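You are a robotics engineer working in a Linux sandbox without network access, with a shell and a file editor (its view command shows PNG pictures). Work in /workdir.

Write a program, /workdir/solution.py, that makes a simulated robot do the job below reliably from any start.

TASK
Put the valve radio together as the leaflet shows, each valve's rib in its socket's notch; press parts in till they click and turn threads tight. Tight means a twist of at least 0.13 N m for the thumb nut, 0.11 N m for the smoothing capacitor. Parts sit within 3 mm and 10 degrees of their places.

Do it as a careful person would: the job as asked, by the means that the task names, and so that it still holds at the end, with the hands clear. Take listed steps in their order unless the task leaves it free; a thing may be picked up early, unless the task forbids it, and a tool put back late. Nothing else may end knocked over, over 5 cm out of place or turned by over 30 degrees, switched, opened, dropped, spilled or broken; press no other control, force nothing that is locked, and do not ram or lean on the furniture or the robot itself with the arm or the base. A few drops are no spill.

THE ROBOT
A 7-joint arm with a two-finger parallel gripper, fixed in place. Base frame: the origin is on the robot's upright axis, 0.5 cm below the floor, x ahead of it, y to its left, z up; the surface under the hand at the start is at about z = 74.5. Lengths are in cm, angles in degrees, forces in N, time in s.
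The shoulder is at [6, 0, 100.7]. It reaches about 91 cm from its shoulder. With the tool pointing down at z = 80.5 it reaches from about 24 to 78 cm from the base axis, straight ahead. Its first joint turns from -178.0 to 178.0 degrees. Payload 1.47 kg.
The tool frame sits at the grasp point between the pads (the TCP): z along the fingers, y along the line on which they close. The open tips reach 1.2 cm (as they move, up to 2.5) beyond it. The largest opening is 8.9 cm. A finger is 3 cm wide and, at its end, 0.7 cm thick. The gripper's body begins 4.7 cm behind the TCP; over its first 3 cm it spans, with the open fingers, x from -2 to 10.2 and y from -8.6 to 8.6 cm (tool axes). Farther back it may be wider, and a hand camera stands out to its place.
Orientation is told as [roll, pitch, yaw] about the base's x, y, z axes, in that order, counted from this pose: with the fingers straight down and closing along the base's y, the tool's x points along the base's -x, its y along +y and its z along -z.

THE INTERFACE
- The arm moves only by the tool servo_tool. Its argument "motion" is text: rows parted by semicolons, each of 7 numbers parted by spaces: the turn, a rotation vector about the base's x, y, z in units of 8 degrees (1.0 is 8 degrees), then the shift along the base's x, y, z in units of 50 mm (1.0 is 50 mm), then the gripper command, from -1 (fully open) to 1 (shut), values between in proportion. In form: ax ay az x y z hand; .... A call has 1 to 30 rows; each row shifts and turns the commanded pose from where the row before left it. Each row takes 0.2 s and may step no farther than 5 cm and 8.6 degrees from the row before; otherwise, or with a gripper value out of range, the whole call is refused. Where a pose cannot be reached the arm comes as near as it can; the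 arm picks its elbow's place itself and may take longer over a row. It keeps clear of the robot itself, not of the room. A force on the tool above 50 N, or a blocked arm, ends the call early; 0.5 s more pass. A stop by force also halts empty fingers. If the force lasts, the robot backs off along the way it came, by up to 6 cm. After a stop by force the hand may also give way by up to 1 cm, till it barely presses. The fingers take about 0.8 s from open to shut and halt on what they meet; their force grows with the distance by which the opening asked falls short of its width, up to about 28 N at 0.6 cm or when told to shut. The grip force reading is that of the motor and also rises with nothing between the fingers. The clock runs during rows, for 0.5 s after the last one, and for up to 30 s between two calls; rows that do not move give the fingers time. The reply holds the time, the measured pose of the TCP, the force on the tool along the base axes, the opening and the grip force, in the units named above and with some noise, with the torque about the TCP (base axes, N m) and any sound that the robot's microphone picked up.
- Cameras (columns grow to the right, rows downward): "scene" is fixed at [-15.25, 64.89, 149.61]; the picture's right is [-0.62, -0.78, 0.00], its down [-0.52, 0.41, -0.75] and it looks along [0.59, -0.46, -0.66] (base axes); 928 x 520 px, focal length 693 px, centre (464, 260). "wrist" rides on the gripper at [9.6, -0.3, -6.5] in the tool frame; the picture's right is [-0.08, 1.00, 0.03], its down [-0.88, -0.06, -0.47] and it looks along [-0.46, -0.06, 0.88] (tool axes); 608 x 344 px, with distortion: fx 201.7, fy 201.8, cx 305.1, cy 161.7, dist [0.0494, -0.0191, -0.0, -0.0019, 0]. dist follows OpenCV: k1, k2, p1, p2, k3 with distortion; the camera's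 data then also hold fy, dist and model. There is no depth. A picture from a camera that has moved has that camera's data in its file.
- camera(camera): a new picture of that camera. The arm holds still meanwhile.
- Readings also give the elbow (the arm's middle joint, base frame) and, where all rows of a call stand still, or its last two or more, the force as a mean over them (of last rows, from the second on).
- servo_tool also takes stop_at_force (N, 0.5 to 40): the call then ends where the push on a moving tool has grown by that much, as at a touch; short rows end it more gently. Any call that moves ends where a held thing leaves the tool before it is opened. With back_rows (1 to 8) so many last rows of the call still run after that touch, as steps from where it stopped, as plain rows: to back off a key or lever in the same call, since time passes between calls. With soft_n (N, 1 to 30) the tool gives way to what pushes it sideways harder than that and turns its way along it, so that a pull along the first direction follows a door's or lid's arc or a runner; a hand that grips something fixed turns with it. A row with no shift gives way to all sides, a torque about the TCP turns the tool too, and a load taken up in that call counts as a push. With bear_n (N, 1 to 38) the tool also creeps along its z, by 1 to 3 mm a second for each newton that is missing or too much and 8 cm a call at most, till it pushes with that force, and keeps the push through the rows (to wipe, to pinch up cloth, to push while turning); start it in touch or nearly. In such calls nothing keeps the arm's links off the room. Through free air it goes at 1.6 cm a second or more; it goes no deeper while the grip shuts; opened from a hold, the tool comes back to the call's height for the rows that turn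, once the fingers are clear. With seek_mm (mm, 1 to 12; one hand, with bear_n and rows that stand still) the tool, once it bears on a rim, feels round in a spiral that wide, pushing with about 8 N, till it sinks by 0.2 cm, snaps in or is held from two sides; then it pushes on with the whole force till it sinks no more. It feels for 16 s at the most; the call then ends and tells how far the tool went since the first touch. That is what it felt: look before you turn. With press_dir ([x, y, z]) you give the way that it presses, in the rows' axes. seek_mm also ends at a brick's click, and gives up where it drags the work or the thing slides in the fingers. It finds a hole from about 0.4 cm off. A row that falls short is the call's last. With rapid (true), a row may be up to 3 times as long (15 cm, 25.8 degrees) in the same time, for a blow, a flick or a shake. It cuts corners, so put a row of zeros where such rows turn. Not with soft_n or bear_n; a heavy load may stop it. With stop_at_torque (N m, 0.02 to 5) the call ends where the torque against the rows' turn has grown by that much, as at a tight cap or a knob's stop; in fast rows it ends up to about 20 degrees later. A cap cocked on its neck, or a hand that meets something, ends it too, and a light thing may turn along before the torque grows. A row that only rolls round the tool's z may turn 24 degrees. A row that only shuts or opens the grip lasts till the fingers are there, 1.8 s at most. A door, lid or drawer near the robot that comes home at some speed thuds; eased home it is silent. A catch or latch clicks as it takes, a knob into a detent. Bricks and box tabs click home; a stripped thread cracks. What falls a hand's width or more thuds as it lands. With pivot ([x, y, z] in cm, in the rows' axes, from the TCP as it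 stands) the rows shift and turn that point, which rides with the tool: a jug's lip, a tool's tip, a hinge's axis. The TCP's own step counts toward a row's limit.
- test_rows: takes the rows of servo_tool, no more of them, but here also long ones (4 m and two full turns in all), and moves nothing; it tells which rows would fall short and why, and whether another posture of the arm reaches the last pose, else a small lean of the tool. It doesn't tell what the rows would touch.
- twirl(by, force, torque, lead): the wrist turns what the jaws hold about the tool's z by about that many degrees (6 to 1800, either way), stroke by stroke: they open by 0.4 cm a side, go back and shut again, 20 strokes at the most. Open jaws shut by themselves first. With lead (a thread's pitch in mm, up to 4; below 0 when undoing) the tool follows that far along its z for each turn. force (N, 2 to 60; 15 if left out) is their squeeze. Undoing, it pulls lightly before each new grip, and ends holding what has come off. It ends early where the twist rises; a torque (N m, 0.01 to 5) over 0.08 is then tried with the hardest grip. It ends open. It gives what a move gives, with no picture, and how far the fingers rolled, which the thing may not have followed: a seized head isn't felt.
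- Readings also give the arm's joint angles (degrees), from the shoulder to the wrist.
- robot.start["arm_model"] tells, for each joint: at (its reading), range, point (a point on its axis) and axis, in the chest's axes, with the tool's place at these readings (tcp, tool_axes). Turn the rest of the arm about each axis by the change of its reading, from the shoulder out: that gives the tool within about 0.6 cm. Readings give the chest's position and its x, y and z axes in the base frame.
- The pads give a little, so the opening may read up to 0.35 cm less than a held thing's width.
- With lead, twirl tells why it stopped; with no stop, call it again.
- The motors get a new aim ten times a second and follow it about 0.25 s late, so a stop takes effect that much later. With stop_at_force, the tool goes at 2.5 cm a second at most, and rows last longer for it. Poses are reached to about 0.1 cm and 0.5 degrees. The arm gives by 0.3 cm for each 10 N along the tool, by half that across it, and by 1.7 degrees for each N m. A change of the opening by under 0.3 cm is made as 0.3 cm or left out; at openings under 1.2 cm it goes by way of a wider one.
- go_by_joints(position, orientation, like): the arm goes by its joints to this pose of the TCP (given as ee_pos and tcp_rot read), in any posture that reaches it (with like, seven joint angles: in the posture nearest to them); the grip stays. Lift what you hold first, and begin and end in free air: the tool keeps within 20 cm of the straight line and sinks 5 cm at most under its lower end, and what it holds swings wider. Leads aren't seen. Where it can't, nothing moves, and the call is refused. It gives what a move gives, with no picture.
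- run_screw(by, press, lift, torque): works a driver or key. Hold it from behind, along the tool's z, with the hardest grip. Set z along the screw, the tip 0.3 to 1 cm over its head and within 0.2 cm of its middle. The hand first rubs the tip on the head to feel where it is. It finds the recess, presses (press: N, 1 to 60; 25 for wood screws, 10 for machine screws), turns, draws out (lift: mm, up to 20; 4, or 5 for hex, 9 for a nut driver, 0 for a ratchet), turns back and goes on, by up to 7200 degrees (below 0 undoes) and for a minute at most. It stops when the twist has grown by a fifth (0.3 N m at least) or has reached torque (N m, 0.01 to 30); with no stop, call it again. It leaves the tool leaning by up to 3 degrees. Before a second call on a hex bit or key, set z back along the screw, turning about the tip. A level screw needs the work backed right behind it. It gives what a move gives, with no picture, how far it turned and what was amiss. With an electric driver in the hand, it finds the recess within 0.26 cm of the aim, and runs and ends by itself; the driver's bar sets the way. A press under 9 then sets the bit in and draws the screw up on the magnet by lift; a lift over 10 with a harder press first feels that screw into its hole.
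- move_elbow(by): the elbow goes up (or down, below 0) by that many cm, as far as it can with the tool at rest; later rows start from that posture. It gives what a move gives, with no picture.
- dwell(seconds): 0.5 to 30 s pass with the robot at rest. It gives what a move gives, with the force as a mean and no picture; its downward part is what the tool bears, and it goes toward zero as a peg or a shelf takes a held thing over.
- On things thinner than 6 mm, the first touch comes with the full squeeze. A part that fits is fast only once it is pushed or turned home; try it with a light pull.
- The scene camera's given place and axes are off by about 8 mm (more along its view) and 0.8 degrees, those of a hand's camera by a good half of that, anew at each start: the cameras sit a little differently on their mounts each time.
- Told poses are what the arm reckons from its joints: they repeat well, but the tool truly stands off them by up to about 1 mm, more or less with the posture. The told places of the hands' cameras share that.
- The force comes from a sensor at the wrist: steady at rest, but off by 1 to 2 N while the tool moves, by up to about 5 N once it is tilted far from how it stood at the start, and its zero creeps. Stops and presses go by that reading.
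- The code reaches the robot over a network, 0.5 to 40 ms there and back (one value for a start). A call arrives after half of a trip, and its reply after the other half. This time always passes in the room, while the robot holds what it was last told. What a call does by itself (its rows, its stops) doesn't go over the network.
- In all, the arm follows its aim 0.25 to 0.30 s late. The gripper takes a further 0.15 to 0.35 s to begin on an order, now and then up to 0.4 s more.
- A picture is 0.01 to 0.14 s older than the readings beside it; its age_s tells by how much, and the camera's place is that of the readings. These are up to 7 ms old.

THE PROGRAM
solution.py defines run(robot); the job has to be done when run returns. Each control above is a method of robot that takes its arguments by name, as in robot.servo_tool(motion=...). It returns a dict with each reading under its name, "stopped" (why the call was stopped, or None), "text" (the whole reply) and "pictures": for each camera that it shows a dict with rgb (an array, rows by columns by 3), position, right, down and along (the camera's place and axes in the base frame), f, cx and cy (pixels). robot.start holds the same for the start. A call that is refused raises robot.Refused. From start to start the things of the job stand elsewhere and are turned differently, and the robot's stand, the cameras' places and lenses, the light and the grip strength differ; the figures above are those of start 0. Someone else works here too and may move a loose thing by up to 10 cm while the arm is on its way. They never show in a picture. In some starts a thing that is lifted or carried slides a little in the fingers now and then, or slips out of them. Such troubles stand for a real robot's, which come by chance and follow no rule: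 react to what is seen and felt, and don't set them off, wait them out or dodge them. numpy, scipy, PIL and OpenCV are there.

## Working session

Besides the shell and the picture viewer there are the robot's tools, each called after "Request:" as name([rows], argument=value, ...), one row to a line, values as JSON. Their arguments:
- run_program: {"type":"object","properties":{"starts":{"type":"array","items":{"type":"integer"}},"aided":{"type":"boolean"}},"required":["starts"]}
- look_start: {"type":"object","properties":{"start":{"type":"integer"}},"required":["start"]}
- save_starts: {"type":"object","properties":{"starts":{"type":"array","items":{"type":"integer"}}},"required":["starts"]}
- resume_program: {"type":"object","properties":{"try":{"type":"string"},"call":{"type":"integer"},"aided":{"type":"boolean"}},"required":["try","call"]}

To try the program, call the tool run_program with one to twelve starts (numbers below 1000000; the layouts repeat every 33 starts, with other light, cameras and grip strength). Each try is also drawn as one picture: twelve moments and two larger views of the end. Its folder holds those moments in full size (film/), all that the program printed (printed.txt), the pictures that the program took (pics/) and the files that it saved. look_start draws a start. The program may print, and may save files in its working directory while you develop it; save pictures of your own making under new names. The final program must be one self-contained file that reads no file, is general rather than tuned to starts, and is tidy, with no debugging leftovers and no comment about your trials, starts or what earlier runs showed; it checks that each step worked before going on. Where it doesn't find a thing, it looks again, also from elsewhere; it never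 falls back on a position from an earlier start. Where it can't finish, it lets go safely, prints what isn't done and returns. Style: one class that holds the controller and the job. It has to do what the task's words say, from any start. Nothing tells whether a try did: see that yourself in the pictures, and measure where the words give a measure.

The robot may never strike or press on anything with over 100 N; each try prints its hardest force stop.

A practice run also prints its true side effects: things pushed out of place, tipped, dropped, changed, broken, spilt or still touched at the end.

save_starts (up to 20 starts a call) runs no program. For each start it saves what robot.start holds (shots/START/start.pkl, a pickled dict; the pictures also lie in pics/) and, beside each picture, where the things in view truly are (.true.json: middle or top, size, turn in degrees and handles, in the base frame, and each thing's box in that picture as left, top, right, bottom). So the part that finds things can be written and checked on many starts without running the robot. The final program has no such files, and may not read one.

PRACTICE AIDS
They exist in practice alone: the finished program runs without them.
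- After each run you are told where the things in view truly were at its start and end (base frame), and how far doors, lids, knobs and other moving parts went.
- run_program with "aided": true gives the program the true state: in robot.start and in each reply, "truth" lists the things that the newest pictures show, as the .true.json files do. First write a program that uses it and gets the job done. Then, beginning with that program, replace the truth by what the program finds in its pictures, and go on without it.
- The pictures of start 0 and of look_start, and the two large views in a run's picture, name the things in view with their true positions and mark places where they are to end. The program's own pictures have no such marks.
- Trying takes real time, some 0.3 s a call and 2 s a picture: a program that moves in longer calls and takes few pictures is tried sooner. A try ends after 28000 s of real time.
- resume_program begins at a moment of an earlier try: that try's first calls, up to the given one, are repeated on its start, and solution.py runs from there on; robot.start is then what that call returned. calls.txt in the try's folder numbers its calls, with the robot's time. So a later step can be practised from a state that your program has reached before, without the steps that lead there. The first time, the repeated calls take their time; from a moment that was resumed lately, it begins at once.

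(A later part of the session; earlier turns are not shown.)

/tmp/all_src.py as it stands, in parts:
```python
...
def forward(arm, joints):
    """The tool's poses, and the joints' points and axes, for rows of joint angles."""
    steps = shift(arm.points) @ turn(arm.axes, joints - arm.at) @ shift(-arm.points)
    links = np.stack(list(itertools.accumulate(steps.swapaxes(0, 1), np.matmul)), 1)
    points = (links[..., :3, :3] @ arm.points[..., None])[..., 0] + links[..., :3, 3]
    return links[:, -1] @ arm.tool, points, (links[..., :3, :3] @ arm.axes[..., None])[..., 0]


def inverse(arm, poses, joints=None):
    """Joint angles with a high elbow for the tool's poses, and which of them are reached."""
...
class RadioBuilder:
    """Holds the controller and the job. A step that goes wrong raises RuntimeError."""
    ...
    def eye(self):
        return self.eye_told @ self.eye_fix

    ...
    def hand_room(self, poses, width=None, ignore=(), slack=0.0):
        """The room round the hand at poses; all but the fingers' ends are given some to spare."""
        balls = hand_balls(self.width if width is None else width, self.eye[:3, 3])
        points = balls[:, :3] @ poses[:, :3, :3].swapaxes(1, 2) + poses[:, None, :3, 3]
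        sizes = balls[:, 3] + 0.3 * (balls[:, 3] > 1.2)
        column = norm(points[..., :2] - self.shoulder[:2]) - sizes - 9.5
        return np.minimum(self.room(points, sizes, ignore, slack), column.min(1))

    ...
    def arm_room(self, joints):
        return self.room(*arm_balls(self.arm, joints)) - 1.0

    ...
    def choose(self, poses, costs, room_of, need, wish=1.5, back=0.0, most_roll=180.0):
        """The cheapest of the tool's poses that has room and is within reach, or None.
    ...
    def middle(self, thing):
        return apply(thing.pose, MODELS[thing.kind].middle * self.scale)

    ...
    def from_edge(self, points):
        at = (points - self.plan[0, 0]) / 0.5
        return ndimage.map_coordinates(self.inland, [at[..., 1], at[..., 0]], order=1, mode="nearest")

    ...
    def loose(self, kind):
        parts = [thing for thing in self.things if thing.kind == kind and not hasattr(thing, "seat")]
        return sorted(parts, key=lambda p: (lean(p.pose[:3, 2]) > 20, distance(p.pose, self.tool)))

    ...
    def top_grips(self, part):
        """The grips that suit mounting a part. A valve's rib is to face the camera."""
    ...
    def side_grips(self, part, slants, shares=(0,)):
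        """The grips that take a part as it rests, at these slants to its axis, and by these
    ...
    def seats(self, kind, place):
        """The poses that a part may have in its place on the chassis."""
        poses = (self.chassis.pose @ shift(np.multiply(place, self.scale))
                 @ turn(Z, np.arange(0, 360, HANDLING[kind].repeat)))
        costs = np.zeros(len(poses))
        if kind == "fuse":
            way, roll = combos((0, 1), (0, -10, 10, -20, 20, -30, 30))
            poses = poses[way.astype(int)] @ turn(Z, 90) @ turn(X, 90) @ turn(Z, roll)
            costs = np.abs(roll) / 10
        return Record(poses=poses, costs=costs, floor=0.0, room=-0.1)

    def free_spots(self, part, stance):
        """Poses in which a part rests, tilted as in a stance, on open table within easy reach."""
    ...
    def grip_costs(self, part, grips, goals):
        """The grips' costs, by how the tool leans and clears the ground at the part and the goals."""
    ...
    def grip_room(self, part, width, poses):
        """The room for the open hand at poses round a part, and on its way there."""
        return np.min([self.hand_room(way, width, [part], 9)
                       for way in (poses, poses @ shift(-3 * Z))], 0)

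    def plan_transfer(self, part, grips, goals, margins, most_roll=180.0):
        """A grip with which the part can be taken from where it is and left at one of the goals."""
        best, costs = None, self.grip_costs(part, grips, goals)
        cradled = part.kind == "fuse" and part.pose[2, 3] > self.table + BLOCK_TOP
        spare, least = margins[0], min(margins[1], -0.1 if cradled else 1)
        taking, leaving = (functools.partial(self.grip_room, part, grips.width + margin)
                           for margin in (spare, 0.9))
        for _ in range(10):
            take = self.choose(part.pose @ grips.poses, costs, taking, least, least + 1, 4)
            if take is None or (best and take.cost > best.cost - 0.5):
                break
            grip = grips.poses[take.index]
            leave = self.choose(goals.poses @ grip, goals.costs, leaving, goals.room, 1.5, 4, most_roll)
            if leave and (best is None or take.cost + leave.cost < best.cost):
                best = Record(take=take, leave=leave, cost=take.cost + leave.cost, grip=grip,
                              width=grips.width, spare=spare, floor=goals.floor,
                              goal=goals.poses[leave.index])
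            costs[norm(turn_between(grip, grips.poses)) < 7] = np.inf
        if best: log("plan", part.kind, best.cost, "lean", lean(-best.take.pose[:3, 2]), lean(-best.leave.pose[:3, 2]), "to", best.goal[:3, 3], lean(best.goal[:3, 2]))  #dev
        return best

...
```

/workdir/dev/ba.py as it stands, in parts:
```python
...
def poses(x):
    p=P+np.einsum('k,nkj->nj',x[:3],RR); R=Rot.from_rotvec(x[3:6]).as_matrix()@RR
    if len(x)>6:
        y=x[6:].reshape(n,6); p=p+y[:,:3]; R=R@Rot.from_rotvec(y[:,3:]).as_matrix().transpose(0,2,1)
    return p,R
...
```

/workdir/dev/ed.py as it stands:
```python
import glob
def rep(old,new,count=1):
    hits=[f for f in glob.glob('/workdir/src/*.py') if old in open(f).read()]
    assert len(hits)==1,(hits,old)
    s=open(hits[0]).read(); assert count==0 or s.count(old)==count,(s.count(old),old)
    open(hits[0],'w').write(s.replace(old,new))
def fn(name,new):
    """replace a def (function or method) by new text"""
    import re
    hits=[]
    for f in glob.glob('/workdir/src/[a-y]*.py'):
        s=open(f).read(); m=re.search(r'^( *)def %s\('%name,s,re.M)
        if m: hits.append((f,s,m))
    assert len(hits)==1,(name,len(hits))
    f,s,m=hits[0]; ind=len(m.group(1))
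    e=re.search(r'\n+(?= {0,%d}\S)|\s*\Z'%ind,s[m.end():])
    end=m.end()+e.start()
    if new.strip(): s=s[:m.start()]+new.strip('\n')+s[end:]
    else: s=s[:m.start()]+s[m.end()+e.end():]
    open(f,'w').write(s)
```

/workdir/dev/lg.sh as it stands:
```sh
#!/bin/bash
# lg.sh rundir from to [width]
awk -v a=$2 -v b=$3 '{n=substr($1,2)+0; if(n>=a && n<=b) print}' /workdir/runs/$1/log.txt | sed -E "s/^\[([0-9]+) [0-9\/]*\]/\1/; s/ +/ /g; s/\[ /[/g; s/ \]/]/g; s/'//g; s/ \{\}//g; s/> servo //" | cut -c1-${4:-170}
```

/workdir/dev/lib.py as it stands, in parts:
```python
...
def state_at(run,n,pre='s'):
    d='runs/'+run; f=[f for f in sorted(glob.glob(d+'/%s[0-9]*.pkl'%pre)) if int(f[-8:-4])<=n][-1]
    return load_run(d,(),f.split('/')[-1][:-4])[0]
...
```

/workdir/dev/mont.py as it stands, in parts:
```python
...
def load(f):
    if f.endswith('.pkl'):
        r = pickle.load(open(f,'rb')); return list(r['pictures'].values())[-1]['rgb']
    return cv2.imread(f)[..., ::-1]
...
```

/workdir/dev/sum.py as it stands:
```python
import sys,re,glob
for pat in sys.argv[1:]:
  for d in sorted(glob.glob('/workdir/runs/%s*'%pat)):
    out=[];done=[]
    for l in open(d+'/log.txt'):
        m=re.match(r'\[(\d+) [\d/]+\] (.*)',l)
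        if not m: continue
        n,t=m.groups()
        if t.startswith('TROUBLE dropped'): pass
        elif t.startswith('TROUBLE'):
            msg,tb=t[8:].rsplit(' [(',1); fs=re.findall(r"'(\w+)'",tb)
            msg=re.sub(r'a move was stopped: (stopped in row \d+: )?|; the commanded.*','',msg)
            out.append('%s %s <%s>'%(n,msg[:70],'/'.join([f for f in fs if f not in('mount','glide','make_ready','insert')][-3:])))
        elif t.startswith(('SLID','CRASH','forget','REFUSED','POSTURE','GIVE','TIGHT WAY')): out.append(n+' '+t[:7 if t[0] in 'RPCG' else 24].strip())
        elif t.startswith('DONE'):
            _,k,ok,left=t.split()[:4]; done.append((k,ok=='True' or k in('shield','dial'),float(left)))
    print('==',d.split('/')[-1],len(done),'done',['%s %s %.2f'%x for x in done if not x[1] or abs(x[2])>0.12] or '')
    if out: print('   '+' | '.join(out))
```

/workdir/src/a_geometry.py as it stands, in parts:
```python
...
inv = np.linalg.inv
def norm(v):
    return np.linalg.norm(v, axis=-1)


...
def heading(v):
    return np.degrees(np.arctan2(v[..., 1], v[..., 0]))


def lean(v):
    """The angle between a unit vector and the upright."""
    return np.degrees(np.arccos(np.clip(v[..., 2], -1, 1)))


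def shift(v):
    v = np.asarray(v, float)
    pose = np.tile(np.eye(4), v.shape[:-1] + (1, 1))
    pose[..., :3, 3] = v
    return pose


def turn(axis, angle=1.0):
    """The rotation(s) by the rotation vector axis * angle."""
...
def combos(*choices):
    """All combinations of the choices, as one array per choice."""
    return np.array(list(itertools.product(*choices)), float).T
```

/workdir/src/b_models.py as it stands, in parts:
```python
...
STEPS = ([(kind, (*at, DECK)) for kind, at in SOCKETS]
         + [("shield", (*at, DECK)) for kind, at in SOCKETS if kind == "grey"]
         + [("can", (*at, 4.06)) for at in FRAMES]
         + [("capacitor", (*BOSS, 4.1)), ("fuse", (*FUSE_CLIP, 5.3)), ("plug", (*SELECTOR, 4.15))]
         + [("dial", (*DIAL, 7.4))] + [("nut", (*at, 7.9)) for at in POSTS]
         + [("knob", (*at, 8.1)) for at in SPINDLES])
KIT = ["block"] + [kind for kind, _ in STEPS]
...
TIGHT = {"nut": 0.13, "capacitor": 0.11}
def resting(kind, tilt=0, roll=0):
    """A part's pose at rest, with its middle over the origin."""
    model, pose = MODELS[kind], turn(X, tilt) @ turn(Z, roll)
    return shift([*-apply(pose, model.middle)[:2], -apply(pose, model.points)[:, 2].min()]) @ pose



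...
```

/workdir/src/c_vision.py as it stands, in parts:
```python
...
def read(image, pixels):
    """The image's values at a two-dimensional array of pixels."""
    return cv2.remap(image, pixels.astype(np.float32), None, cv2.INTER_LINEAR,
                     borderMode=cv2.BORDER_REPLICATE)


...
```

Request:
run_program(starts=[216,217,209,219,220,221,222,223], aided=true)

```text
start 216: the program ran to its end; ended at 2080 s after 1163 calls; force stops 0; side effects: none; picture: runs/030_start216/film.png
truly, at the start (base frame, cm): radio chassis middle [47.8, -11.1, 79.3], turned -85.0 degrees; round shield middle [37.6, 16.0, 77.9], turned -142.0 degrees; round shield middle [71.5, 1.2, 77.9], turned 19.0 degrees; dial plate middle [48.8, -48.3, 76.2], turned 11.0 degrees; grey radio valve middle [72.5, 22.9, 76.0], turned -105.0 degrees; grey radio valve middle [62.6, 16.2, 75.9], turned 180.0 degrees; red radio valve middle [39.5, 32.4, 76.1], turned -79.0 degrees; gold radio valve middle [68.2, -7.9, 76.3], turned -42.0 degrees; clear radio valve middle [51.2, 28.4, 76.4], turned 11.0 degrees; square coil can middle [37.9, 26.2, 76.2], turned 110.0 degrees; cream knob middle [45.4, 16.0, 75.6], turned -139.0 degrees; thumb nut middle [60.4, -15.3, 75.3], turned -65.0 degrees; square coil can middle [56.8, 15.0, 76.2], turned 74.0 degrees; cream knob middle [49.4, 19.4, 75.6], turned -171.0 degrees; thumb nut middle [68.8, -35.5, 75.3], turned 30.0 degrees; smoothing capacitor middle [66.1, -26.2, 76.1], turned -119.0 degrees
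truly, at the end (base frame, cm): radio chassis middle [47.8, -11.1, 79.3], turned -85.0 degrees; round shield middle [53.5, -2.6, 81.8], turned -163.0 degrees; round shield middle [53.0, 3.5, 81.8], turned 14.0 degrees; dial plate middle [41.5, -7.8, 82.1], turned -85.0 degrees; red radio valve middle [54.1, -8.8, 81.9], turned -84.0 degrees; gold radio valve middle [54.7, -14.9, 82.3], turned -84.0 degrees; clear radio valve middle [48.9, -24.0, 82.8], turned -84.0 degrees; square coil can middle [47.8, -6.2, 81.6], turned 95.0 degrees; cream knob middle [40.9, -1.2, 83.5], turned 177.0 degrees; thumb nut middle [42.4, -19.0, 82.9], turned -125.0 degrees; square coil can middle [47.3, -0.1, 81.6], turned -85.0 degrees; cream knob middle [42.0, -14.3, 83.5], turned 165.0 degrees; thumb nut middle [40.4, 3.4, 82.9], turned 154.0 degrees; smoothing capacitor middle [48.4, -12.4, 81.9], turned -53.0 degrees; voltage link middle [48.8, -17.8, 80.3], turned -85.0 degrees; cartridge fuse middle [42.6, -24.7, 79.9], turned -85.0 degrees
real 1737 cpu 91

start 217: the program ran to its end; ended at 2445 s after 1469 calls; force stops 0; side effects: none; picture: runs/030_start217/film.png
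truly, at the start (base frame, cm): radio chassis middle [40.7, 14.8, 78.4], turned -87.0 degrees; round shield middle [26.6, 60.1, 77.0], turned 164.0 degrees; round shield middle [54.9, 33.2, 77.0], turned -133.0 degrees; dial plate middle [45.9, -26.6, 75.0], turned -179.0 degrees; grey radio valve middle [23.3, 42.3, 74.9], turned -91.0 degrees; grey radio valve middle [35.1, 53.0, 74.9], turned -78.0 degrees; red radio valve middle [43.2, 46.5, 75.0], turned 2.0 degrees; gold radio valve middle [51.4, 47.9, 75.2], turned 129.0 degrees; clear radio valve middle [33.1, 43.6, 75.3], turned 57.0 degrees; square coil can middle [47.0, 57.4, 75.1], turned -57.0 degrees; cream knob middle [26.9, 18.5, 74.5], turned 168.0 degrees; thumb nut middle [27.0, 3.7, 74.2], turned -137.0 degrees; square coil can middle [24.9, 28.8, 75.1], turned -68.0 degrees; cream knob middle [57.5, 60.0, 74.5], turned 93.0 degrees; thumb nut middle [27.5, -1.2, 74.2], turned 118.0 degrees; smoothing capacitor middle [58.3, 7.4, 75.0], turned -58.0 degrees
truly, at the end (base frame, cm): radio chassis middle [40.7, 14.8, 78.4], turned -87.0 degrees; round shield middle [47.2, 23.5, 81.1], turned 156.0 degrees; round shield middle [46.9, 30.1, 81.1], turned -79.0 degrees; dial plate middle [45.9, -26.6, 75.0], turned -179.0 degrees; red radio valve middle [47.6, 16.9, 81.2], turned -89.0 degrees; gold radio valve middle [47.9, 10.4, 81.6], turned -87.0 degrees; clear radio valve middle [41.3, 1.0, 82.1], turned -87.0 degrees; square coil can middle [41.0, 19.9, 80.9], turned 92.0 degrees; cream knob middle [26.9, 18.5, 74.5], turned 168.0 degrees; thumb nut middle [27.0, 3.7, 74.2], turned -137.0 degrees; square coil can middle [40.7, 26.5, 80.9], turned 92.0 degrees; thumb nut middle [27.5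, -1.2, 74.2], turned 118.0 degrees; smoothing capacitor middle [41.3, 13.4, 81.3], turned 2.0 degrees; voltage link middle [56.1, 19.7, 74.9], turned 14.0 degrees; cartridge fuse middle [60.7, -10.2, 74.1], turned 120.0 degrees; parts block middle [42.8, -12.4, 74.9], turned -98.0 degrees
Stopped, as the fuse does not stay as it is put. Not done: fuse, plug, dial, nut, nut, knob, knob
real 1680 cpu 102

start 209: the program ran to its end; ended at 2031 s after 1131 calls; force stops 0; side effects: none; picture: runs/030_start209/film.png
truly, at the start (base frame, cm): radio chassis middle [37.7, 18.6, 79.4], turned -88.0 degrees; round shield middle [43.6, 66.0, 78.1], turned 137.0 degrees; round shield middle [29.3, 62.6, 78.1], turned -81.0 degrees; dial plate middle [41.6, -22.5, 76.4], turned 17.0 degrees; grey radio valve middle [54.7, 33.1, 77.7], turned -38.0 degrees; grey radio valve middle [63.1, 46.3, 76.1], turned 96.0 degrees; red radio valve middle [58.6, 39.8, 76.2], turned 71.0 degrees; gold radio valve middle [55.2, 61.7, 76.4], turned 130.0 degrees; clear radio valve middle [42.6, 41.6, 76.5], turned -83.0 degrees; square coil can middle [49.7, 50.8, 76.3], turned -169.0 degrees; cream knob middle [33.7, -15.4, 75.8], turned -95.0 degrees; thumb nut middle [34.0, 42.7, 75.5], turned -92.0 degrees; square coil can middle [39.6, 54.3, 76.3], turned -92.0 degrees; cream knob middle [32.1, -7.4, 75.8], turned -2.0 degrees; thumb nut middle [34.9, 52.3, 75.5], turned 109.0 degrees; smoothing capacitor middle [56.2, 21.6, 76.2], turned 87.0 degrees
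truly, at the end (base frame, cm): radio chassis middle [37.7, 18.6, 79.4], turned -88.0 degrees; round shield middle [44.0, 26.7, 81.9], turned 49.0 degrees; round shield middle [43.7, 32.8, 81.9], turned -68.0 degrees; dial plate middle [31.7, 22.2, 82.2], turned -88.0 degrees; grey radio valve middle [43.6, 32.8, 81.5], turned -91.0 degrees; grey radio valve middle [43.9, 26.7, 81.5], turned -87.0 degrees; red radio valve middle [44.2, 20.6, 82.0], turned -89.0 degrees; gold radio valve middle [44.4, 14.5, 82.4], turned -92.0 degrees; clear radio valve middle [38.2, 5.8, 82.9], turned -88.0 degrees; square coil can middle [37.8, 29.6, 81.7], turned -88.0 degrees; cream knob middle [31.9, 15.7, 83.6], turned -63.0 degrees; thumb nut middle [31.2, 33.3, 83.0], turned 146.0 degrees; square coil can middle [38.0, 23.4, 81.7], turned 2.0 degrees; cream knob middle [31.4, 28.7, 83.6], turned 50.0 degrees; thumb nut middle [32.1, 11.1, 83.0], turned -32.0 degrees; smoothing capacitor middle [38.3, 17.3, 82.0], turned -15.0 degrees
real 1692 cpu 96

start 219: the program ran to its end; ended at 1958 s after 1071 calls; force stops 0; side effects: none; picture: runs/030_start219/film.png
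truly, at the start (base frame, cm): radio chassis middle [41.9, -3.9, 79.6], turned -98.0 degrees; round shield middle [46.4, 39.1, 78.2], turned -42.0 degrees; round shield middle [74.4, 28.3, 78.2], turned -55.0 degrees; dial plate middle [44.1, -42.3, 76.4], turned 5.0 degrees; grey radio valve middle [58.4, -11.3, 76.2], turned -39.0 degrees; grey radio valve middle [27.3, 7.9, 76.1], turned 43.0 degrees; red radio valve middle [60.6, 15.9, 76.3], turned -9.0 degrees; gold radio valve middle [59.6, 27.4, 76.5], turned 108.0 degrees; clear radio valve middle [50.0, 18.0, 76.6], turned -49.0 degrees; square coil can middle [40.2, 31.4, 76.4], turned 174.0 degrees; cream knob middle [27.3, -27.4, 75.8], turned 29.0 degrees; thumb nut middle [55.1, 39.4, 75.5], turned 165.0 degrees; square coil can middle [34.8, 36.8, 76.4], turned 8.0 degrees; cream knob middle [39.2, 42.4, 75.8], turned -110.0 degrees; thumb nut middle [39.8, -50.0, 75.5], turned 39.0 degrees; smoothing capacitor middle [53.5, -27.9, 76.3], turned 135.0 degrees
truly, at the end (base frame, cm): radio chassis middle [41.9, -3.9, 79.6], turned -98.0 degrees; round shield middle [50.8, 9.9, 82.3], turned -40.0 degrees; round shield middle [50.0, 3.4, 82.3], turned -72.0 degrees; dial plate middle [36.2, 1.0, 82.6], turned -98.0 degrees; grey radio valve middle [50.7, 9.9, 81.9], turned -97.0 degrees; red radio valve middle [49.0, -3.0, 82.4], turned -100.0 degrees; gold radio valve middle [48.1, -9.5, 82.8], turned -99.0 degrees; clear radio valve middle [40.0, -17.4, 83.3], turned -98.0 degrees; square coil can middle [44.0, 7.5, 82.1], turned -98.0 degrees; cream knob middle [37.1, 7.9, 84.1], turned 113.0 degrees; thumb nut middle [34.6, -10.7, 83.5], turned 26.0 degrees; square coil can middle [43.1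, 1.1, 82.1], turned -98.0 degrees; cream knob middle [35.2, -5.9, 84.1], turned -169.0 degrees; thumb nut middle [37.8, 12.7, 83.5], turned 60.0 degrees; smoothing capacitor middle [42.2, -5.4, 82.5], turned -37.0 degrees; voltage link middle [41.4, -11.0, 80.7], turned -98.0 degrees
real 1666 cpu 90

start 220: the program ran to its end; ended at 1980 s after 1124 calls; force stops 0; side effects: none; picture: runs/030_start220/film.png
truly, at the start (base frame, cm): radio chassis middle [35.9, 4.7, 77.8], turned -86.0 degrees; round shield middle [57.9, 36.7, 76.3], turned 146.0 degrees; round shield middle [34.2, 44.7, 76.3], turned -14.0 degrees; dial plate middle [47.0, -33.0, 74.4], turned -6.0 degrees; grey radio valve middle [47.9, 45.9, 74.3], turned 16.0 degrees; grey radio valve middle [31.0, 53.0, 74.3], turned -179.0 degrees; red radio valve middle [63.7, 22.3, 74.4], turned -83.0 degrees; gold radio valve middle [52.8, 17.4, 74.6], turned -119.0 degrees; clear radio valve middle [41.5, 47.4, 74.7], turned 21.0 degrees; square coil can middle [25.9, 39.0, 74.5], turned -111.0 degrees; cream knob middle [58.4, -0.2, 74.0], turned -83.0 degrees; thumb nut middle [59.5, -21.4, 73.6], turned 66.0 degrees; square coil can middle [51.0, 34.5, 74.5], turned 96.0 degrees; cream knob middle [28.9, 29.0, 74.0], turned 101.0 degrees; thumb nut middle [36.3, -45.6, 73.6], turned -145.0 degrees; smoothing capacitor middle [51.2, -6.4, 74.4], turned 107.0 degrees
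truly, at the end (base frame, cm): radio chassis middle [35.9, 4.7, 77.8], turned -86.0 degrees; round shield middle [41.6, 19.8, 80.4], turned 180.0 degrees; round shield middle [42.1, 13.4, 80.4], turned -20.0 degrees; dial plate middle [29.3, 8.3, 80.7], turned -86.0 degrees; red radio valve middle [42.6, 7.0, 80.5], turned -91.0 degrees; gold radio valve middle [43.1, 0.6, 80.9], turned -85.0 degrees; clear radio valve middle [36.9, -8.8, 81.4], turned -87.0 degrees; square coil can middle [36.0, 9.8, 80.2], turned 4.0 degrees; cream knob middle [28.8, 15.1, 82.2], turned -49.0 degrees; thumb nut middle [30.2, -3.4, 81.6], turned -133.0 degrees; square coil can middle [35.5, 16.2, 80.2], turned 94.0 degrees; cream knob middle [29.8, 1.4, 82.2], turned 55.0 degrees; thumb nut middle [28.4, 19.9, 81.6], turned 130.0 degrees; smoothing capacitor middle [36.5, 3.3, 80.5], turned 49.0 degrees; voltage link middle [36.9, -2.3, 78.8], turned -85.0 degrees; cartridge fuse middle [30.2, -9.5, 78.4], turned 94.0 degrees
real 1663 cpu 93

start 221: the program ran to its end; ended at 1859 s after 1026 calls; force stops 0; side effects: none; picture: runs/030_start221/film.png
truly, at the start (base frame, cm): radio chassis middle [41.0, 30.6, 78.0], turned -59.0 degrees; round shield middle [28.1, 58.6, 76.7], turned 56.0 degrees; round shield middle [17.5, 71.3, 76.7], turned 71.0 degrees; dial plate middle [66.8, 2.5, 75.1], turned 20.0 degrees; grey radio valve middle [17.3, 52.8, 74.8], turned 161.0 degrees; grey radio valve middle [53.3, 51.2, 74.8], turned 37.0 degrees; red radio valve middle [43.3, 61.4, 74.9], turned -55.0 degrees; gold radio valve middle [52.9, 39.9, 75.0], turned -122.0 degrees; clear radio valve middle [37.6, 68.6, 75.2], turned -108.0 degrees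; square coil can middle [10.6, 56.9, 75.0], turned -52.0 degrees; cream knob middle [21.6, 76.0, 74.5], turned -159.0 degrees; thumb nut middle [54.0, -5.8, 74.1], turned -124.0 degrees; square coil can middle [49.2, 46.0, 75.0], turned 114.0 degrees; cream knob middle [31.2, 48.9, 74.5], turned 107.0 degrees; thumb nut middle [51.1, -2.5, 74.1], turned -71.0 degrees; smoothing capacitor middle [58.2, 9.7, 77.4], turned 47.0 degrees
truly, at the end (base frame, cm): radio chassis middle [41.0, 30.6, 78.0], turned -59.0 degrees; round shield middle [39.5, 45.7, 80.4], turned 56.0 degrees; round shield middle [42.6, 40.5, 80.4], turned 32.0 degrees; dial plate middle [34.1, 30.9, 80.8], turned -60.0 degrees; grey radio valve middle [42.5, 40.5, 80.1], turned -58.0 degrees; red radio valve middle [45.6, 35.3, 80.6], turned -61.0 degrees; gold radio valve middle [48.7, 30.1, 80.9], turned -58.0 degrees; clear radio valve middle [47.4, 19.7, 81.4], turned -56.0 degrees; square coil can middle [39.0, 34.9, 80.2], turned -60.0 degrees; cream knob middle [37.3, 25.4, 82.1], turned 103.0 degrees; thumb nut middle [28.5, 40.3, 81.6], turned -91.0 degrees; square coil can middle [35.9, 40.1, 80.2], turned -59.0 degrees; cream knob middle [30.8, 36.4, 82.1], turned 27.0 degrees; thumb nut middle [39.6, 21.5, 81.6], turned -114.0 degrees; smoothing capacitor middle [42.1, 29.7, 80.6], turned -72.0 degrees; voltage link middle [44.7, 25.2, 79.0], turned 121.0 degrees
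real 1652 cpu 91

start 222: the program ran to its end; ended at 1868 s after 1048 calls; force stops 0; side effects: none; picture: runs/030_start222/film.png
truly, at the start (base frame, cm): radio chassis middle [33.4, 32.8, 79.0], turned -37.0 degrees; round shield middle [18.3, 49.4, 77.6], turned 2.0 degrees; round shield middle [-5.7, 58.8, 77.6], turned -57.0 degrees; dial plate middle [58.7, 4.4, 75.8], turned -136.0 degrees; grey radio valve middle [45.2, 43.6, 75.7], turned -103.0 degrees; grey radio valve middle [5.2, 54.0, 75.6], turned 130.0 degrees; red radio valve middle [0.4, 46.9, 75.8], turned -157.0 degrees; gold radio valve middle [25.4, 58.7, 76.0], turned 15.0 degrees; clear radio valve middle [23.8, 71.5, 76.1], turned -127.0 degrees; square coil can middle [16.3, 65.0, 75.9], turned -144.0 degrees; cream knob middle [13.1, 41.7, 75.3], turned -62.0 degrees; thumb nut middle [22.4, 21.8, 75.0], turned 85.0 degrees; square coil can middle [12.5, 57.5, 75.9], turned 52.0 degrees; cream knob middle [6.8, 68.0, 75.3], turned -80.0 degrees; thumb nut middle [70.6, 8.6, 75.0], turned -155.0 degrees; smoothing capacitor middle [51.6, 36.0, 75.8], turned 172.0 degrees
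truly, at the end (base frame, cm): radio chassis middle [33.4, 32.8, 79.0], turned -37.0 degrees; round shield middle [26.1, 46.6, 81.5], turned -15.0 degrees; round shield middle [31.0, 42.8, 81.5], turned -93.0 degrees; dial plate middle [26.6, 30.4, 81.9], turned -37.0 degrees; red radio valve middle [36.0, 39.1, 81.6], turned -37.0 degrees; gold radio valve middle [41.0, 35.3, 82.0], turned -37.0 degrees; clear radio valve middle [43.8, 24.9, 82.5], turned -36.0 degrees; square coil can middle [29.8, 36.1, 81.3], turned -37.0 degrees; cream knob middle [21.4, 34.3, 83.2], turned 140.0 degrees; thumb nut middle [35.6, 23.5, 82.7], turned -97.0 degrees; square coil can middle [24.9, 39.9, 81.3], turned -37.0 degrees; cream knob middle [31.9, 26.3, 83.2], turned -118.0 degrees; thumb nut middle [17.7, 37.2, 82.7], turned 59.0 degrees; smoothing capacitor middle [34.8, 32.3, 81.7], turned -148.0 degrees; voltage link middle [39.1, 29.0, 80.0], turned 143.0 degrees; cartridge fuse middle [40.0, 19.7, 79.6], turned -37.0 degrees
real 1584 cpu 87

start 223: the program ran to its end; ended at 1116 s after 691 calls; force stops 0; side effects: none; picture: runs/030_start223/film.png
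truly, at the start (base frame, cm): radio chassis middle [44.2, -20.3, 79.6], turned -136.0 degrees; round shield middle [60.2, 9.3, 78.2], turned -152.0 degrees; round shield middle [62.9, 4.4, 78.2], turned 99.0 degrees; dial plate middle [15.8, -47.4, 76.2], turned -55.0 degrees; grey radio valve middle [76.5, -8.5, 76.1], turned -17.0 degrees; grey radio valve middle [72.7, -18.0, 76.1], turned -99.0 degrees; red radio valve middle [64.0, -7.6, 76.2], turned -140.0 degrees; gold radio valve middle [57.5, -30.2, 76.5], turned -143.0 degrees; clear radio valve middle [71.7, -2.3, 76.6], turned 175.0 degrees; square coil can middle [85.8, -14.5, 76.4], turned -165.0 degrees; cream knob middle [23.6, -21.1, 75.8], turned -101.0 degrees; thumb nut middle [11.8, -29.9, 75.4], turned 41.0 degrees; square coil can middle [71.0, 7.1, 76.4], turned -64.0 degrees; cream knob middle [80.0, 1.9, 75.8], turned 46.0 degrees; thumb nut middle [81.7, 8.6, 75.4], turned -72.0 degrees; smoothing capacitor middle [40.0, -50.4, 76.3], turned -55.0 degrees
truly, at the end (base frame, cm): radio chassis middle [44.2, -20.3, 79.6], turned -136.0 degrees; round shield middle [55.1, -19.5, 82.3], turned -168.0 degrees; round shield middle [59.8, -14.9, 82.3], turned 163.0 degrees; dial plate middle [15.8, -47.4, 76.2], turned -55.0 degrees; grey radio valve middle [55.0, -19.4, 81.9], turned -137.0 degrees; grey radio valve middle [59.7, -14.8, 81.9], turned -138.0 degrees; red radio valve middle [50.3, -24.0, 82.4], turned -137.0 degrees; gold radio valve middle [45.6, -28.6, 82.8], turned -138.0 degrees; clear radio valve middle [34.3, -29.8, 83.3], turned -140.0 degrees; square coil can middle [93.0, -20.5, 76.4], turned -165.0 degrees; cream knob middle [23.6, -21.1, 75.8], turned -101.0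 degrees; thumb nut middle [11.8, -29.9, 75.4], turned 41.0 degrees; square coil can middle [52.9, -12.6, 82.1], turned -136.0 degrees; cream knob middle [80.0, 1.9, 75.8], turned 46.0 degrees; thumb nut middle [81.7, 8.6, 75.4], turned -72.0 degrees; smoothing capacitor middle [40.0, -50.4, 76.3], turned -55.0 degrees
Stopped, as there is no way to grip the can. Not done: can, capacitor, fuse, plug, dial, nut, nut, knob, knob
real 862 cpu 101
```

```bash
cd /workdir; python3 dev/sum.py 030; dev/lg.sh 030_start217 740 1470 120 | grep -v '^[0-9]* [>{]\|chassis' | sed 's/\[(mount.*//' | head -70
```

```text
== 030_start209 17 done 
== 030_start216 17 done 
   162 the held thing left the tool <take/rise> | 269 SLID | 672 the held thing left the tool <take/rise> | 729 SLID
== 030_start217 10 done 
   247 SLID | 784 the fuse does not stay as it is put <> | 897 the fuse does not stay as it is put <> | 1010 the fuse does not stay as it is put <> | 1123 the fuse does not stay as it is put <> | 1236 the fuse does not stay as it is put <> | 1352 the fuse does not stay as it is put <> | 1466 the fuse does not stay as it is put <> | 1466 GIVE UP
== 030_start219 17 done 
== 030_start220 17 done 
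   192 the held thing left the tool <travel> | 600 the held thing left the tool <travel> | 788 REFUSED | 900 SLID
== 030_start221 17 done 
   147 SLID
== 030_start222 17 done 
== 030_start223 8 done 
   535 the can has been moved <take> | 552 there is no way to grip the can <> | 622 there is no way to grip the can <> | 633 there is no way to grip the can <> | 644 there is no way to grip the can <> | 655 there is no way to grip the can <> | 666 there is no way to grip the can <> | 677 there is no way to grip the can <> | 688 there is no way to grip the can <> | 688 GIVE UP
740 last look 0.34 [0.01 0.03]
746 put down -0.1
754 look fuse [(0.48, 0.41, 90)] [60.63 -12.8 73.95] 
754 plan fuse 4.23 lean 0.0 0.0 to [60.64 -12.76 74.1] 90.0
758 last look 0.33 [-0.05 -0.08]
764 put down -0.15
772 look fuse [(0.47, 0.41, 89)] [60.7 -12.76 73.98] 
772 plan fuse 3.08 lean 0.0 0.0 to [60.64 -12.76 74.1] 90.0
776 last look 0.42 [-0.05 -0.]
782 put down -0.1
784 TROUBLE the fuse does not stay as it is put 
795 look fuse [(0.74, 0.39, 90)] [60.58 -12.82 74.01] 
795 plan fuse 3.25 lean 0.0 0.0 to [60.64 -12.76 74.1] 90.0
799 last look 0.31 [0.07 -0.01]
805 put down -0.08
813 look fuse [(0.73, 0.4, 88)] [60.68 -12.7 73.95] 
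813 plan fuse 4.42 lean 0.0 0.0 to [60.64 -12.76 74.1] 90.0
817 last look 0.36 [-0.04 0.02]
823 put down -0.15
831 look fuse [(0.64, 0.41, 89)] [60.72 -12.74 73.96] 
831 plan fuse 4.33 lean 0.0 0.0 to [60.64 -12.76 74.1] 90.0
835 last look 0.41 [-0.07 -0.02]
841 put down -0.17
849 look fuse [(0.66, 0.42, 90)] [60.72 -12.8 73.96] 
849 plan fuse 4.55 lean 0.0 0.0 to [60.64 -12.76 74.1] 90.0
853 last look 0.37 [-0.1 -0.01]
859 put down -0.15
867 look fuse [(0.78, 0.38, 87)] [60.7 -12.78 74.04] 
867 plan fuse 3.36 lean 0.0 0.0 to [60.64 -12.76 74.1] 90.0
871 last look 0.33 [0.02 -0.05]
877 put down -0.07
885 look fuse [(0.7, 0.39, 90)] [60.67 -12.8 73.97] 
885 plan fuse 3.23 lean 0.0 0.0 to [60.64 -12.76 74.1] 90.0
889 last look 0.29 [0.02 0.11]
895 put down -0.14
897 TROUBLE the fuse does not stay as it is put 
908 look fuse [(0.72, 0.41, 91)] [60.71 -12.74 73.97] 
908 plan fuse 3.25 lean 0.0 0.0 to [60.64 -12.76 74.1] 90.0
912 last look 0.31 [-0.09 -0.08]
918 put down -0.14
926 look fuse [(0.65, 0.4, 90)] [60.65 -12.73 73.97] 
926 plan fuse 3.64 lean 0.0 0.0 to [60.64 -12.76 74.1] 90.0
930 last look 0.33 [-0.09 -0.07]
936 put down -0.16
944 look fuse [(0.71, 0.4, 91)] [60.6 -12.74 73.99] 
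944 plan fuse 3.67 lean 0.0 0.0 to [60.64 -12.76 74.1] 90.0
948 last look 0.34 [-0.06 0.04]
954 put down -0.13
962 look fuse [(0.68, 0.4, 90)] [60.66 -12.76 74.] 
962 plan fuse 3.42 lean 0.0 0.0 to [60.64 -10.26 74.1] 90.0
966 last look 0.34 [-0.03 -0.04]
972 put down -0.11
980 look fuse [(0.71, 0.39, 91)] [60.65 -10.36 73.99] 
980 plan fuse 3.32 lean 0.0 0.0 to [60.64 -12.76 74.1] 90.0
984 last look 0.38 [-0. 0.05]
990 put down -0.13
998 look fuse [(0.72, 0.38, 91)] [60.59 -12.74 73.99] 
998 plan fuse 3.16 lean 0.0 0.0 to [60.64 -12.76 74.1] 90.0
1002 last look 0.3 [-0.02 -0.06]
1008 put down -0.09
1010 TROUBLE the fuse does not stay as it is put 
1021 look fuse [(0.64, 0.4, 89)] [60.64 -12.76 73.95] 
1021 plan fuse 4.62 lean 10.0 10.0 to [60.64 -12.76 74.1] 90.0
1025 last look 0.36 [-0.07 0.03]
1031 put down -0.13
1039 look fuse [(0.76, 0.38, 92)] [60.67 -12.75 73.89] 
1039 plan fuse 4.75 lean 10.0 10.0 to [60.64 -10.26 74.1] 90.0
1043 last look 0.31 [-0.04 0.19]
1049 put down -0.23
1057 look fuse [(0.67, 0.4, 89)] [60.63 -10.26 73.95] 
```

```bash
cd /workdir && cat > /tmp/a.py <<'E'
exec(open('/workdir/dev/lib.py').read())
for run,n in (('030_start217',800),):
    b=state_at(run,n); part=b.loose('fuse')[0]; print('scale',b.scale)
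    grips=b.top_grips(part); seats=b.seats('fuse',dict(STEPS)['fuse']); print(b.grip_costs(part,grips,seats),grips.width)
    for g in grips.poses:
        P=seats.poses@g; r=b.grip_room(part,grips.width+.9,P); j,ok=inverse(b.arm,P); ok2=inverse(b.arm,P@shift(-4*Z),j)[1]
        print(r,ok*1+ok2*1); print('   j7',j[[0,7],6],'arm',b.arm_room(j)[[0,7]])
    P=seats.poses[[0,7]]@grips.poses[0]
    for t in b.things:
        o=[x for x in b.things if x is not t]; r=b.hand_room(P,grips.width+.9,o,9)
        if r.min()<.5: print(t.kind,r)
E
python3 /tmp/a.py
```

```text
scale 1.0283770893360573
[0.  0.8 0.  0.8] 3.8049952305434123
[ 0.22  0.17  0.17 -0.28  0.14 -1.39  0.11 -0.92 -0.3  -1.11  0.14 -2.46  0.11 -4.  ] [0 0 0 0 0 0 0 2 2 2 0 2 0 2]
   j7 [171.    -1.32] arm [6.71 6.71]
[ 0.36  0.31  0.31 -0.09  0.26 -1.36  0.21 -0.79 -0.11 -0.92  0.26 -2.27  0.21 -4.1 ] [0 0 0 0 0 0 0 2 2 2 0 2 0 2]
   j7 [171.    -1.32] arm [6.9 6.9]
[-0.92 -1.12 -0.3  -2.46  0.14 -4.    0.11  0.22  0.17  0.17  0.14 -0.28  0.11 -1.38] [2 2 2 2 0 2 0 0 0 0 0 0 0 0]
   j7 [ -1.32 171.  ] arm [6.71 6.71]
[-0.79 -0.92 -0.11 -2.27  0.26 -4.1   0.21  0.36  0.31  0.31  0.26 -0.09  0.21 -1.36] [2 2 2 2 0 2 0 0 0 0 0 0 0 0]
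   j7 [ -1.32 171.  ] arm [6.9 6.9]
chassis [0.22 0.22]
clear [ 2.17 -0.92]
```

```bash
cd /workdir && cat > dev/seats.py <<'E'
# can every seat be reached, over many chassis poses, sizes and camera mounts?
exec(open('/workdir/dev/lib.py').read())
log=lambda *a:None
b=state_at('030_start217',800); fixed=b.things[:5]; rel=[inv(b.chassis.pose)@t.pose for t in fixed]
eyes=[]
for s in range(100,200):
    st=pickle.load(open('shots/%d/start.pkl'%s,'rb')); eyes.append(RadioBuilder(Record(start=st)).eye_told)
print('eye',np.min(eyes,0)[:3,3],np.max(eyes,0)[:3,3],b.eye[:3,3])
L=[]
for s in range(100,133):
    for f in glob.glob('shots/%d/pics/*scene*.true.json'%s):
        t=[t for t in json.load(open(f))['things'] if t['name']=='radio chassis'][0]; L.append((*t['centre'][:2],[v for k,v in t.items() if 'turn' in k or 'yaw' in k][0]))
L=np.array(L); r=norm(L[:,:2]-(6,0)); print(len(L),'reach',r.min(),r.max(),'rel',np.sort(L[:,2]-heading(L[:,:2]-(6,0))).round())
R=np.random.default_rng(int(sys.argv[2])); bad=collections.defaultdict(list); N=int(sys.argv[1]); kinds=sys.argv[3].split(',') if len(sys.argv)>3 else KIT
for i in range(N):
    x,y,a=L[i%len(L)]+R.normal(0,(1.5,1.5,5)); b.scale=R.uniform(.94,1.04); b.table=R.uniform(73.3,75.4); b.eye_told=eyes[R.integers(100)]; b.eye_fix=shift(R.normal(0,.25,3))
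    C=shift([x,y,b.table])@turn(Z,a); b.things=list(fixed); b.failures=[]; b.setbacks=0
    for t,p in zip(fixed,rel): t.pose=C@p
    for kind,place in STEPS:
        seats=b.seats(kind,place); part=Record(kind=kind,pose=shift([45,-60,b.table+3])@resting(kind,90*(kind=='fuse')))
        if kind in kinds:
            g=b.top_grips(part); P=(seats.poses[:,None]@g.poses).reshape(-1,4,4); c=(seats.costs[:,None]+g.costs).ravel()
            f=functools.partial(b.grip_room,part,g.width+.9)
            for need in (-.1,-.35,-1,-9):
                if b.choose(P,c,f,need,1.5,4,40 if kind in TIGHT else 180): break
            else: need=-99
            if need<-.1: bad[kind,place[0]].append('%g r%.0f a%.0f s%.2f'%(need,norm(C[:2,3]-(6,0)),a-heading(C[:2,3]-(6,0)),b.scale))
        part.pose=seats.poses[0]; b.things.append(part)
for k,v in bad.items(): print(k,len(v),v[:12])
E
time python3 dev/seats.py 132 0
```

```text
Traceback (most recent call last):
  File "/workdir/dev/seats.py", line 7, in <module>
    st=pickle.load(open('shots/%d/start.pkl'%s,'rb')); eyes.append(RadioBuilder(Record(start=st)).eye_told)
                   ~~~~^^^^^^^^^^^^^^^^^^^^^^^^^^^^^
FileNotFoundError: [Errno 2] No such file or directory: 'shots/100/start.pkl'

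real	0m0.646s
user	0m0.968s
sys	0m0.084s
```

```bash
cd /workdir && ls shots/*/start.pkl | cut -d/ -f2 | sort -n | tr '\n' ' '; ls shots/*/pics/*.true.json | wc -l; ls shots/0 shots/0/pics; ls runs/*/state.pkl | cut -d/ -f2 | tr '\n' ' '
```

```text
0 1 2 3 4 5 6 7 8 9 10 11 12 13 14 15 16 17 18 19 20 21 22 23 24 25 26 27 28 29 30 31 32 33 34 66 67 74
shots/0:
pics
start.pkl

shots/0/pics:
000_scene.json
000_scene.png
000_scene.true.json
000_wrist.json
000_wrist.png
000_wrist.true.json
008_start19 008_start7 009_start0 009_start1 009_start10 009_start11 009_start12 009_start2 009_start3 009_start4 009_start5 009_start6 009_start8 009_start9 012_start13 012_start14 012_start16 012_start17 012_start20 030_start209 030_start216 030_start217 030_start219 030_start220 030_start221 030_start222 030_start223 
```

Request:
save_starts(starts=[100,101,102,103,104,105,106,107,108,109,110,111,112,113,114,115,116])

```text
shots/100: start.pkl, pics/000_scene.true.json, pics/000_wrist.true.json
shots/101: start.pkl, pics/000_scene.true.json, pics/000_wrist.true.json
shots/102: start.pkl, pics/000_scene.true.json, pics/000_wrist.true.json
shots/103: start.pkl, pics/000_scene.true.json, pics/000_wrist.true.json
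shots/104: start.pkl, pics/000_scene.true.json, pics/000_wrist.true.json
shots/105: start.pkl, pics/000_scene.true.json, pics/000_wrist.true.json
shots/106: start.pkl, pics/000_scene.true.json, pics/000_wrist.true.json
shots/107: start.pkl, pics/000_scene.true.json, pics/000_wrist.true.json
shots/108: start.pkl, pics/000_scene.true.json, pics/000_wrist.true.json
shots/109: start.pkl, pics/000_scene.true.json, pics/000_wrist.true.json
shots/110: start.pkl, pics/000_scene.true.json, pics/000_wrist.true.json
shots/111: start.pkl, pics/000_scene.true.json, pics/000_wrist.true.json
shots/112: start.pkl, pics/000_scene.true.json, pics/000_wrist.true.json
shots/113: start.pkl, pics/000_scene.true.json, pics/000_wrist.true.json
shots/114: start.pkl, pics/000_scene.true.json, pics/000_wrist.true.json
shots/115: start.pkl, pics/000_scene.true.json, pics/000_wrist.true.json
shots/116: start.pkl, pics/000_scene.true.json, pics/000_wrist.true.json
```

Request:
save_starts(starts=[117,118,119,120,121,122,123,124,125,126,127,128,129,130,131,132])

```text
shots/117: start.pkl, pics/000_scene.true.json, pics/000_wrist.true.json
shots/118: start.pkl, pics/000_scene.true.json, pics/000_wrist.true.json
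shots/119: start.pkl, pics/000_scene.true.json, pics/000_wrist.true.json
shots/120: start.pkl, pics/000_scene.true.json, pics/000_wrist.true.json
shots/121: start.pkl, pics/000_scene.true.json, pics/000_wrist.true.json
shots/122: start.pkl, pics/000_scene.true.json, pics/000_wrist.true.json
shots/123: start.pkl, pics/000_scene.true.json, pics/000_wrist.true.json
shots/124: start.pkl, pics/000_scene.true.json, pics/000_wrist.true.json
shots/125: start.pkl, pics/000_scene.true.json, pics/000_wrist.true.json
shots/126: start.pkl, pics/000_scene.true.json, pics/000_wrist.true.json
shots/127: start.pkl, pics/000_scene.true.json, pics/000_wrist.true.json
shots/128: start.pkl, pics/000_scene.true.json, pics/000_wrist.true.json
shots/129: start.pkl, pics/000_scene.true.json, pics/000_wrist.true.json
shots/130: start.pkl, pics/000_scene.true.json, pics/000_wrist.true.json
shots/131: start.pkl, pics/000_scene.true.json, pics/000_wrist.true.json
shots/132: start.pkl, pics/000_scene.true.json, pics/000_wrist.true.json
```

```bash
cd /workdir && sed -i 's/for s in range(100,200):/for s in [*range(33),*range(100,133)]:/; s/R.integers(100)/R.integers(66)/' dev/seats.py && time python3 dev/seats.py 132 0
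```

```text
eye [ 8.2  -0.68 -6.61] [ 9.51  0.57 -5.99] [ 9.17 -0.44 -5.49]
33 reach 30.267143902258105 52.11420151935554 rel [-118. -117. -117. -117. -115. -115. -111. -110. -110. -109. -108. -107. -107. -107. -106. -105. -105. -105. -101. -100.  -95.  -95.  -94.  -92.  -90.  -90.  -89.  -88.
  -87.  -86.  -79.  -70.  -60.]
('fuse', 13.5) 5 ['-0.35 r35 a-114 s0.96', '-0.35 r36 a-114 s0.98', '-0.35 r37 a-120 s1.02', '-0.35 r38 a-120 s1.03', '-1 r37 a-120 s1.02']
real	3m15.254s
user	3m15.395s
sys	0m0.144s
```

```bash
cd /workdir && cat > /tmp/e.py <<'E'
exec(open('/workdir/dev/ed.py').read())
rep("way, roll = combos((0, 1), (0, -10, 10, -20, 20, -30, 30))","way, roll = combos((0, 1), range(-32, 33, 4))")
rep('''            leave = self.choose(goals.poses @ grip, goals.costs, leaving, goals.room, 1.5, 4, most_roll)
''','''            leave = self.choose(goals.poses @ grip, goals.costs, leaving,
                                goals.room - 0.1 * self.setbacks, 1.5, 4, most_roll)
''')
E
python3 /tmp/e.py; python3 dev/seats.py 330 0 fuse | tail -n +4 | cut -c1-300 &
cat > /tmp/a.py <<'E'
exec(open('/workdir/dev/lib.py').read())
b=state_at('030_start223',552); part=b.loose('can')[0]; m=b.middle(part); print(m,part.pose[:3,2],b.from_edge(m[None]),b.arm.range[3],b.table)
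for j4 in (0,10,20,25,32,40):
    p=forward(b.arm,np.array([[0,60,0,j4,0,0,0.]])); print(j4,norm(p[1][0,5]-b.shoulder).round(1),end='; ')
g=b.side_grips(part,range(0,181,5),(0,-.6,-.45,-.3,-.15,.15,.25)); P=part.pose@g.poses
sp=b.free_spots(part,part.pose); c=b.grip_costs(part,g,sp); ok=np.isfinite(c); w=norm(P[:,:3,3]-24.7*P[:,:3,2]-b.shoulder)
for i in np.argsort(np.where(ok,w,999))[[0,20,100,300]]: print(w[i].round(1),lean(-P[i,:3,2]).round(),g.poses[i,:3,3],c[i].round(1),inverse(b.arm,P[i:i+1]),b.arm_room(inverse(b.arm,P[i:i+1])[0]))
E
python3 /tmp/a.py; wait
```

```text
[ 92.99 -20.44  76.4 ] [ 0.97  0.24 -0.07] [12.53] [ -3. 181.] 74.82331855808924
0 63.6; 10 64.5; 20 64.9; 25 64.9; 32 64.7; 40 64.2; 67.7 71.0 [ 0.01  1.72 -0.99] 11.3 (array([[ -19.49,   80.85,    2.94,   39.24,  100.69,   30.19, -117.28]]), array([ True])) [-2.39]
68.5 66.0 [ 0.01  0.88 -0.45] 7.4 (array([[ -18.37,   85.35,    2.84,   31.82,   86.31,   27.54, -102.89]]), array([False])) [-1.98]
69.8 71.0 [0.01 1.54 1.54] 9.8 (array([[-17.01, 101.47,   2.85,   6.3 ,  79.37,  28.21, -92.18]]), array([False])) [-5.19]
71.9 46.0 [0.01 1.55 0.18] 6.5 (array([[-18.1 ,  85.86,   3.01,  25.41,  35.77,  33.5 , -56.09]]), array([False])) [1.11]
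('fuse', 13.5) 3 ['-1 r35 a-118 s1.03', '-0.35 r37 a-113 s1.01', '-0.35 r35 a-113 s1.02']
```

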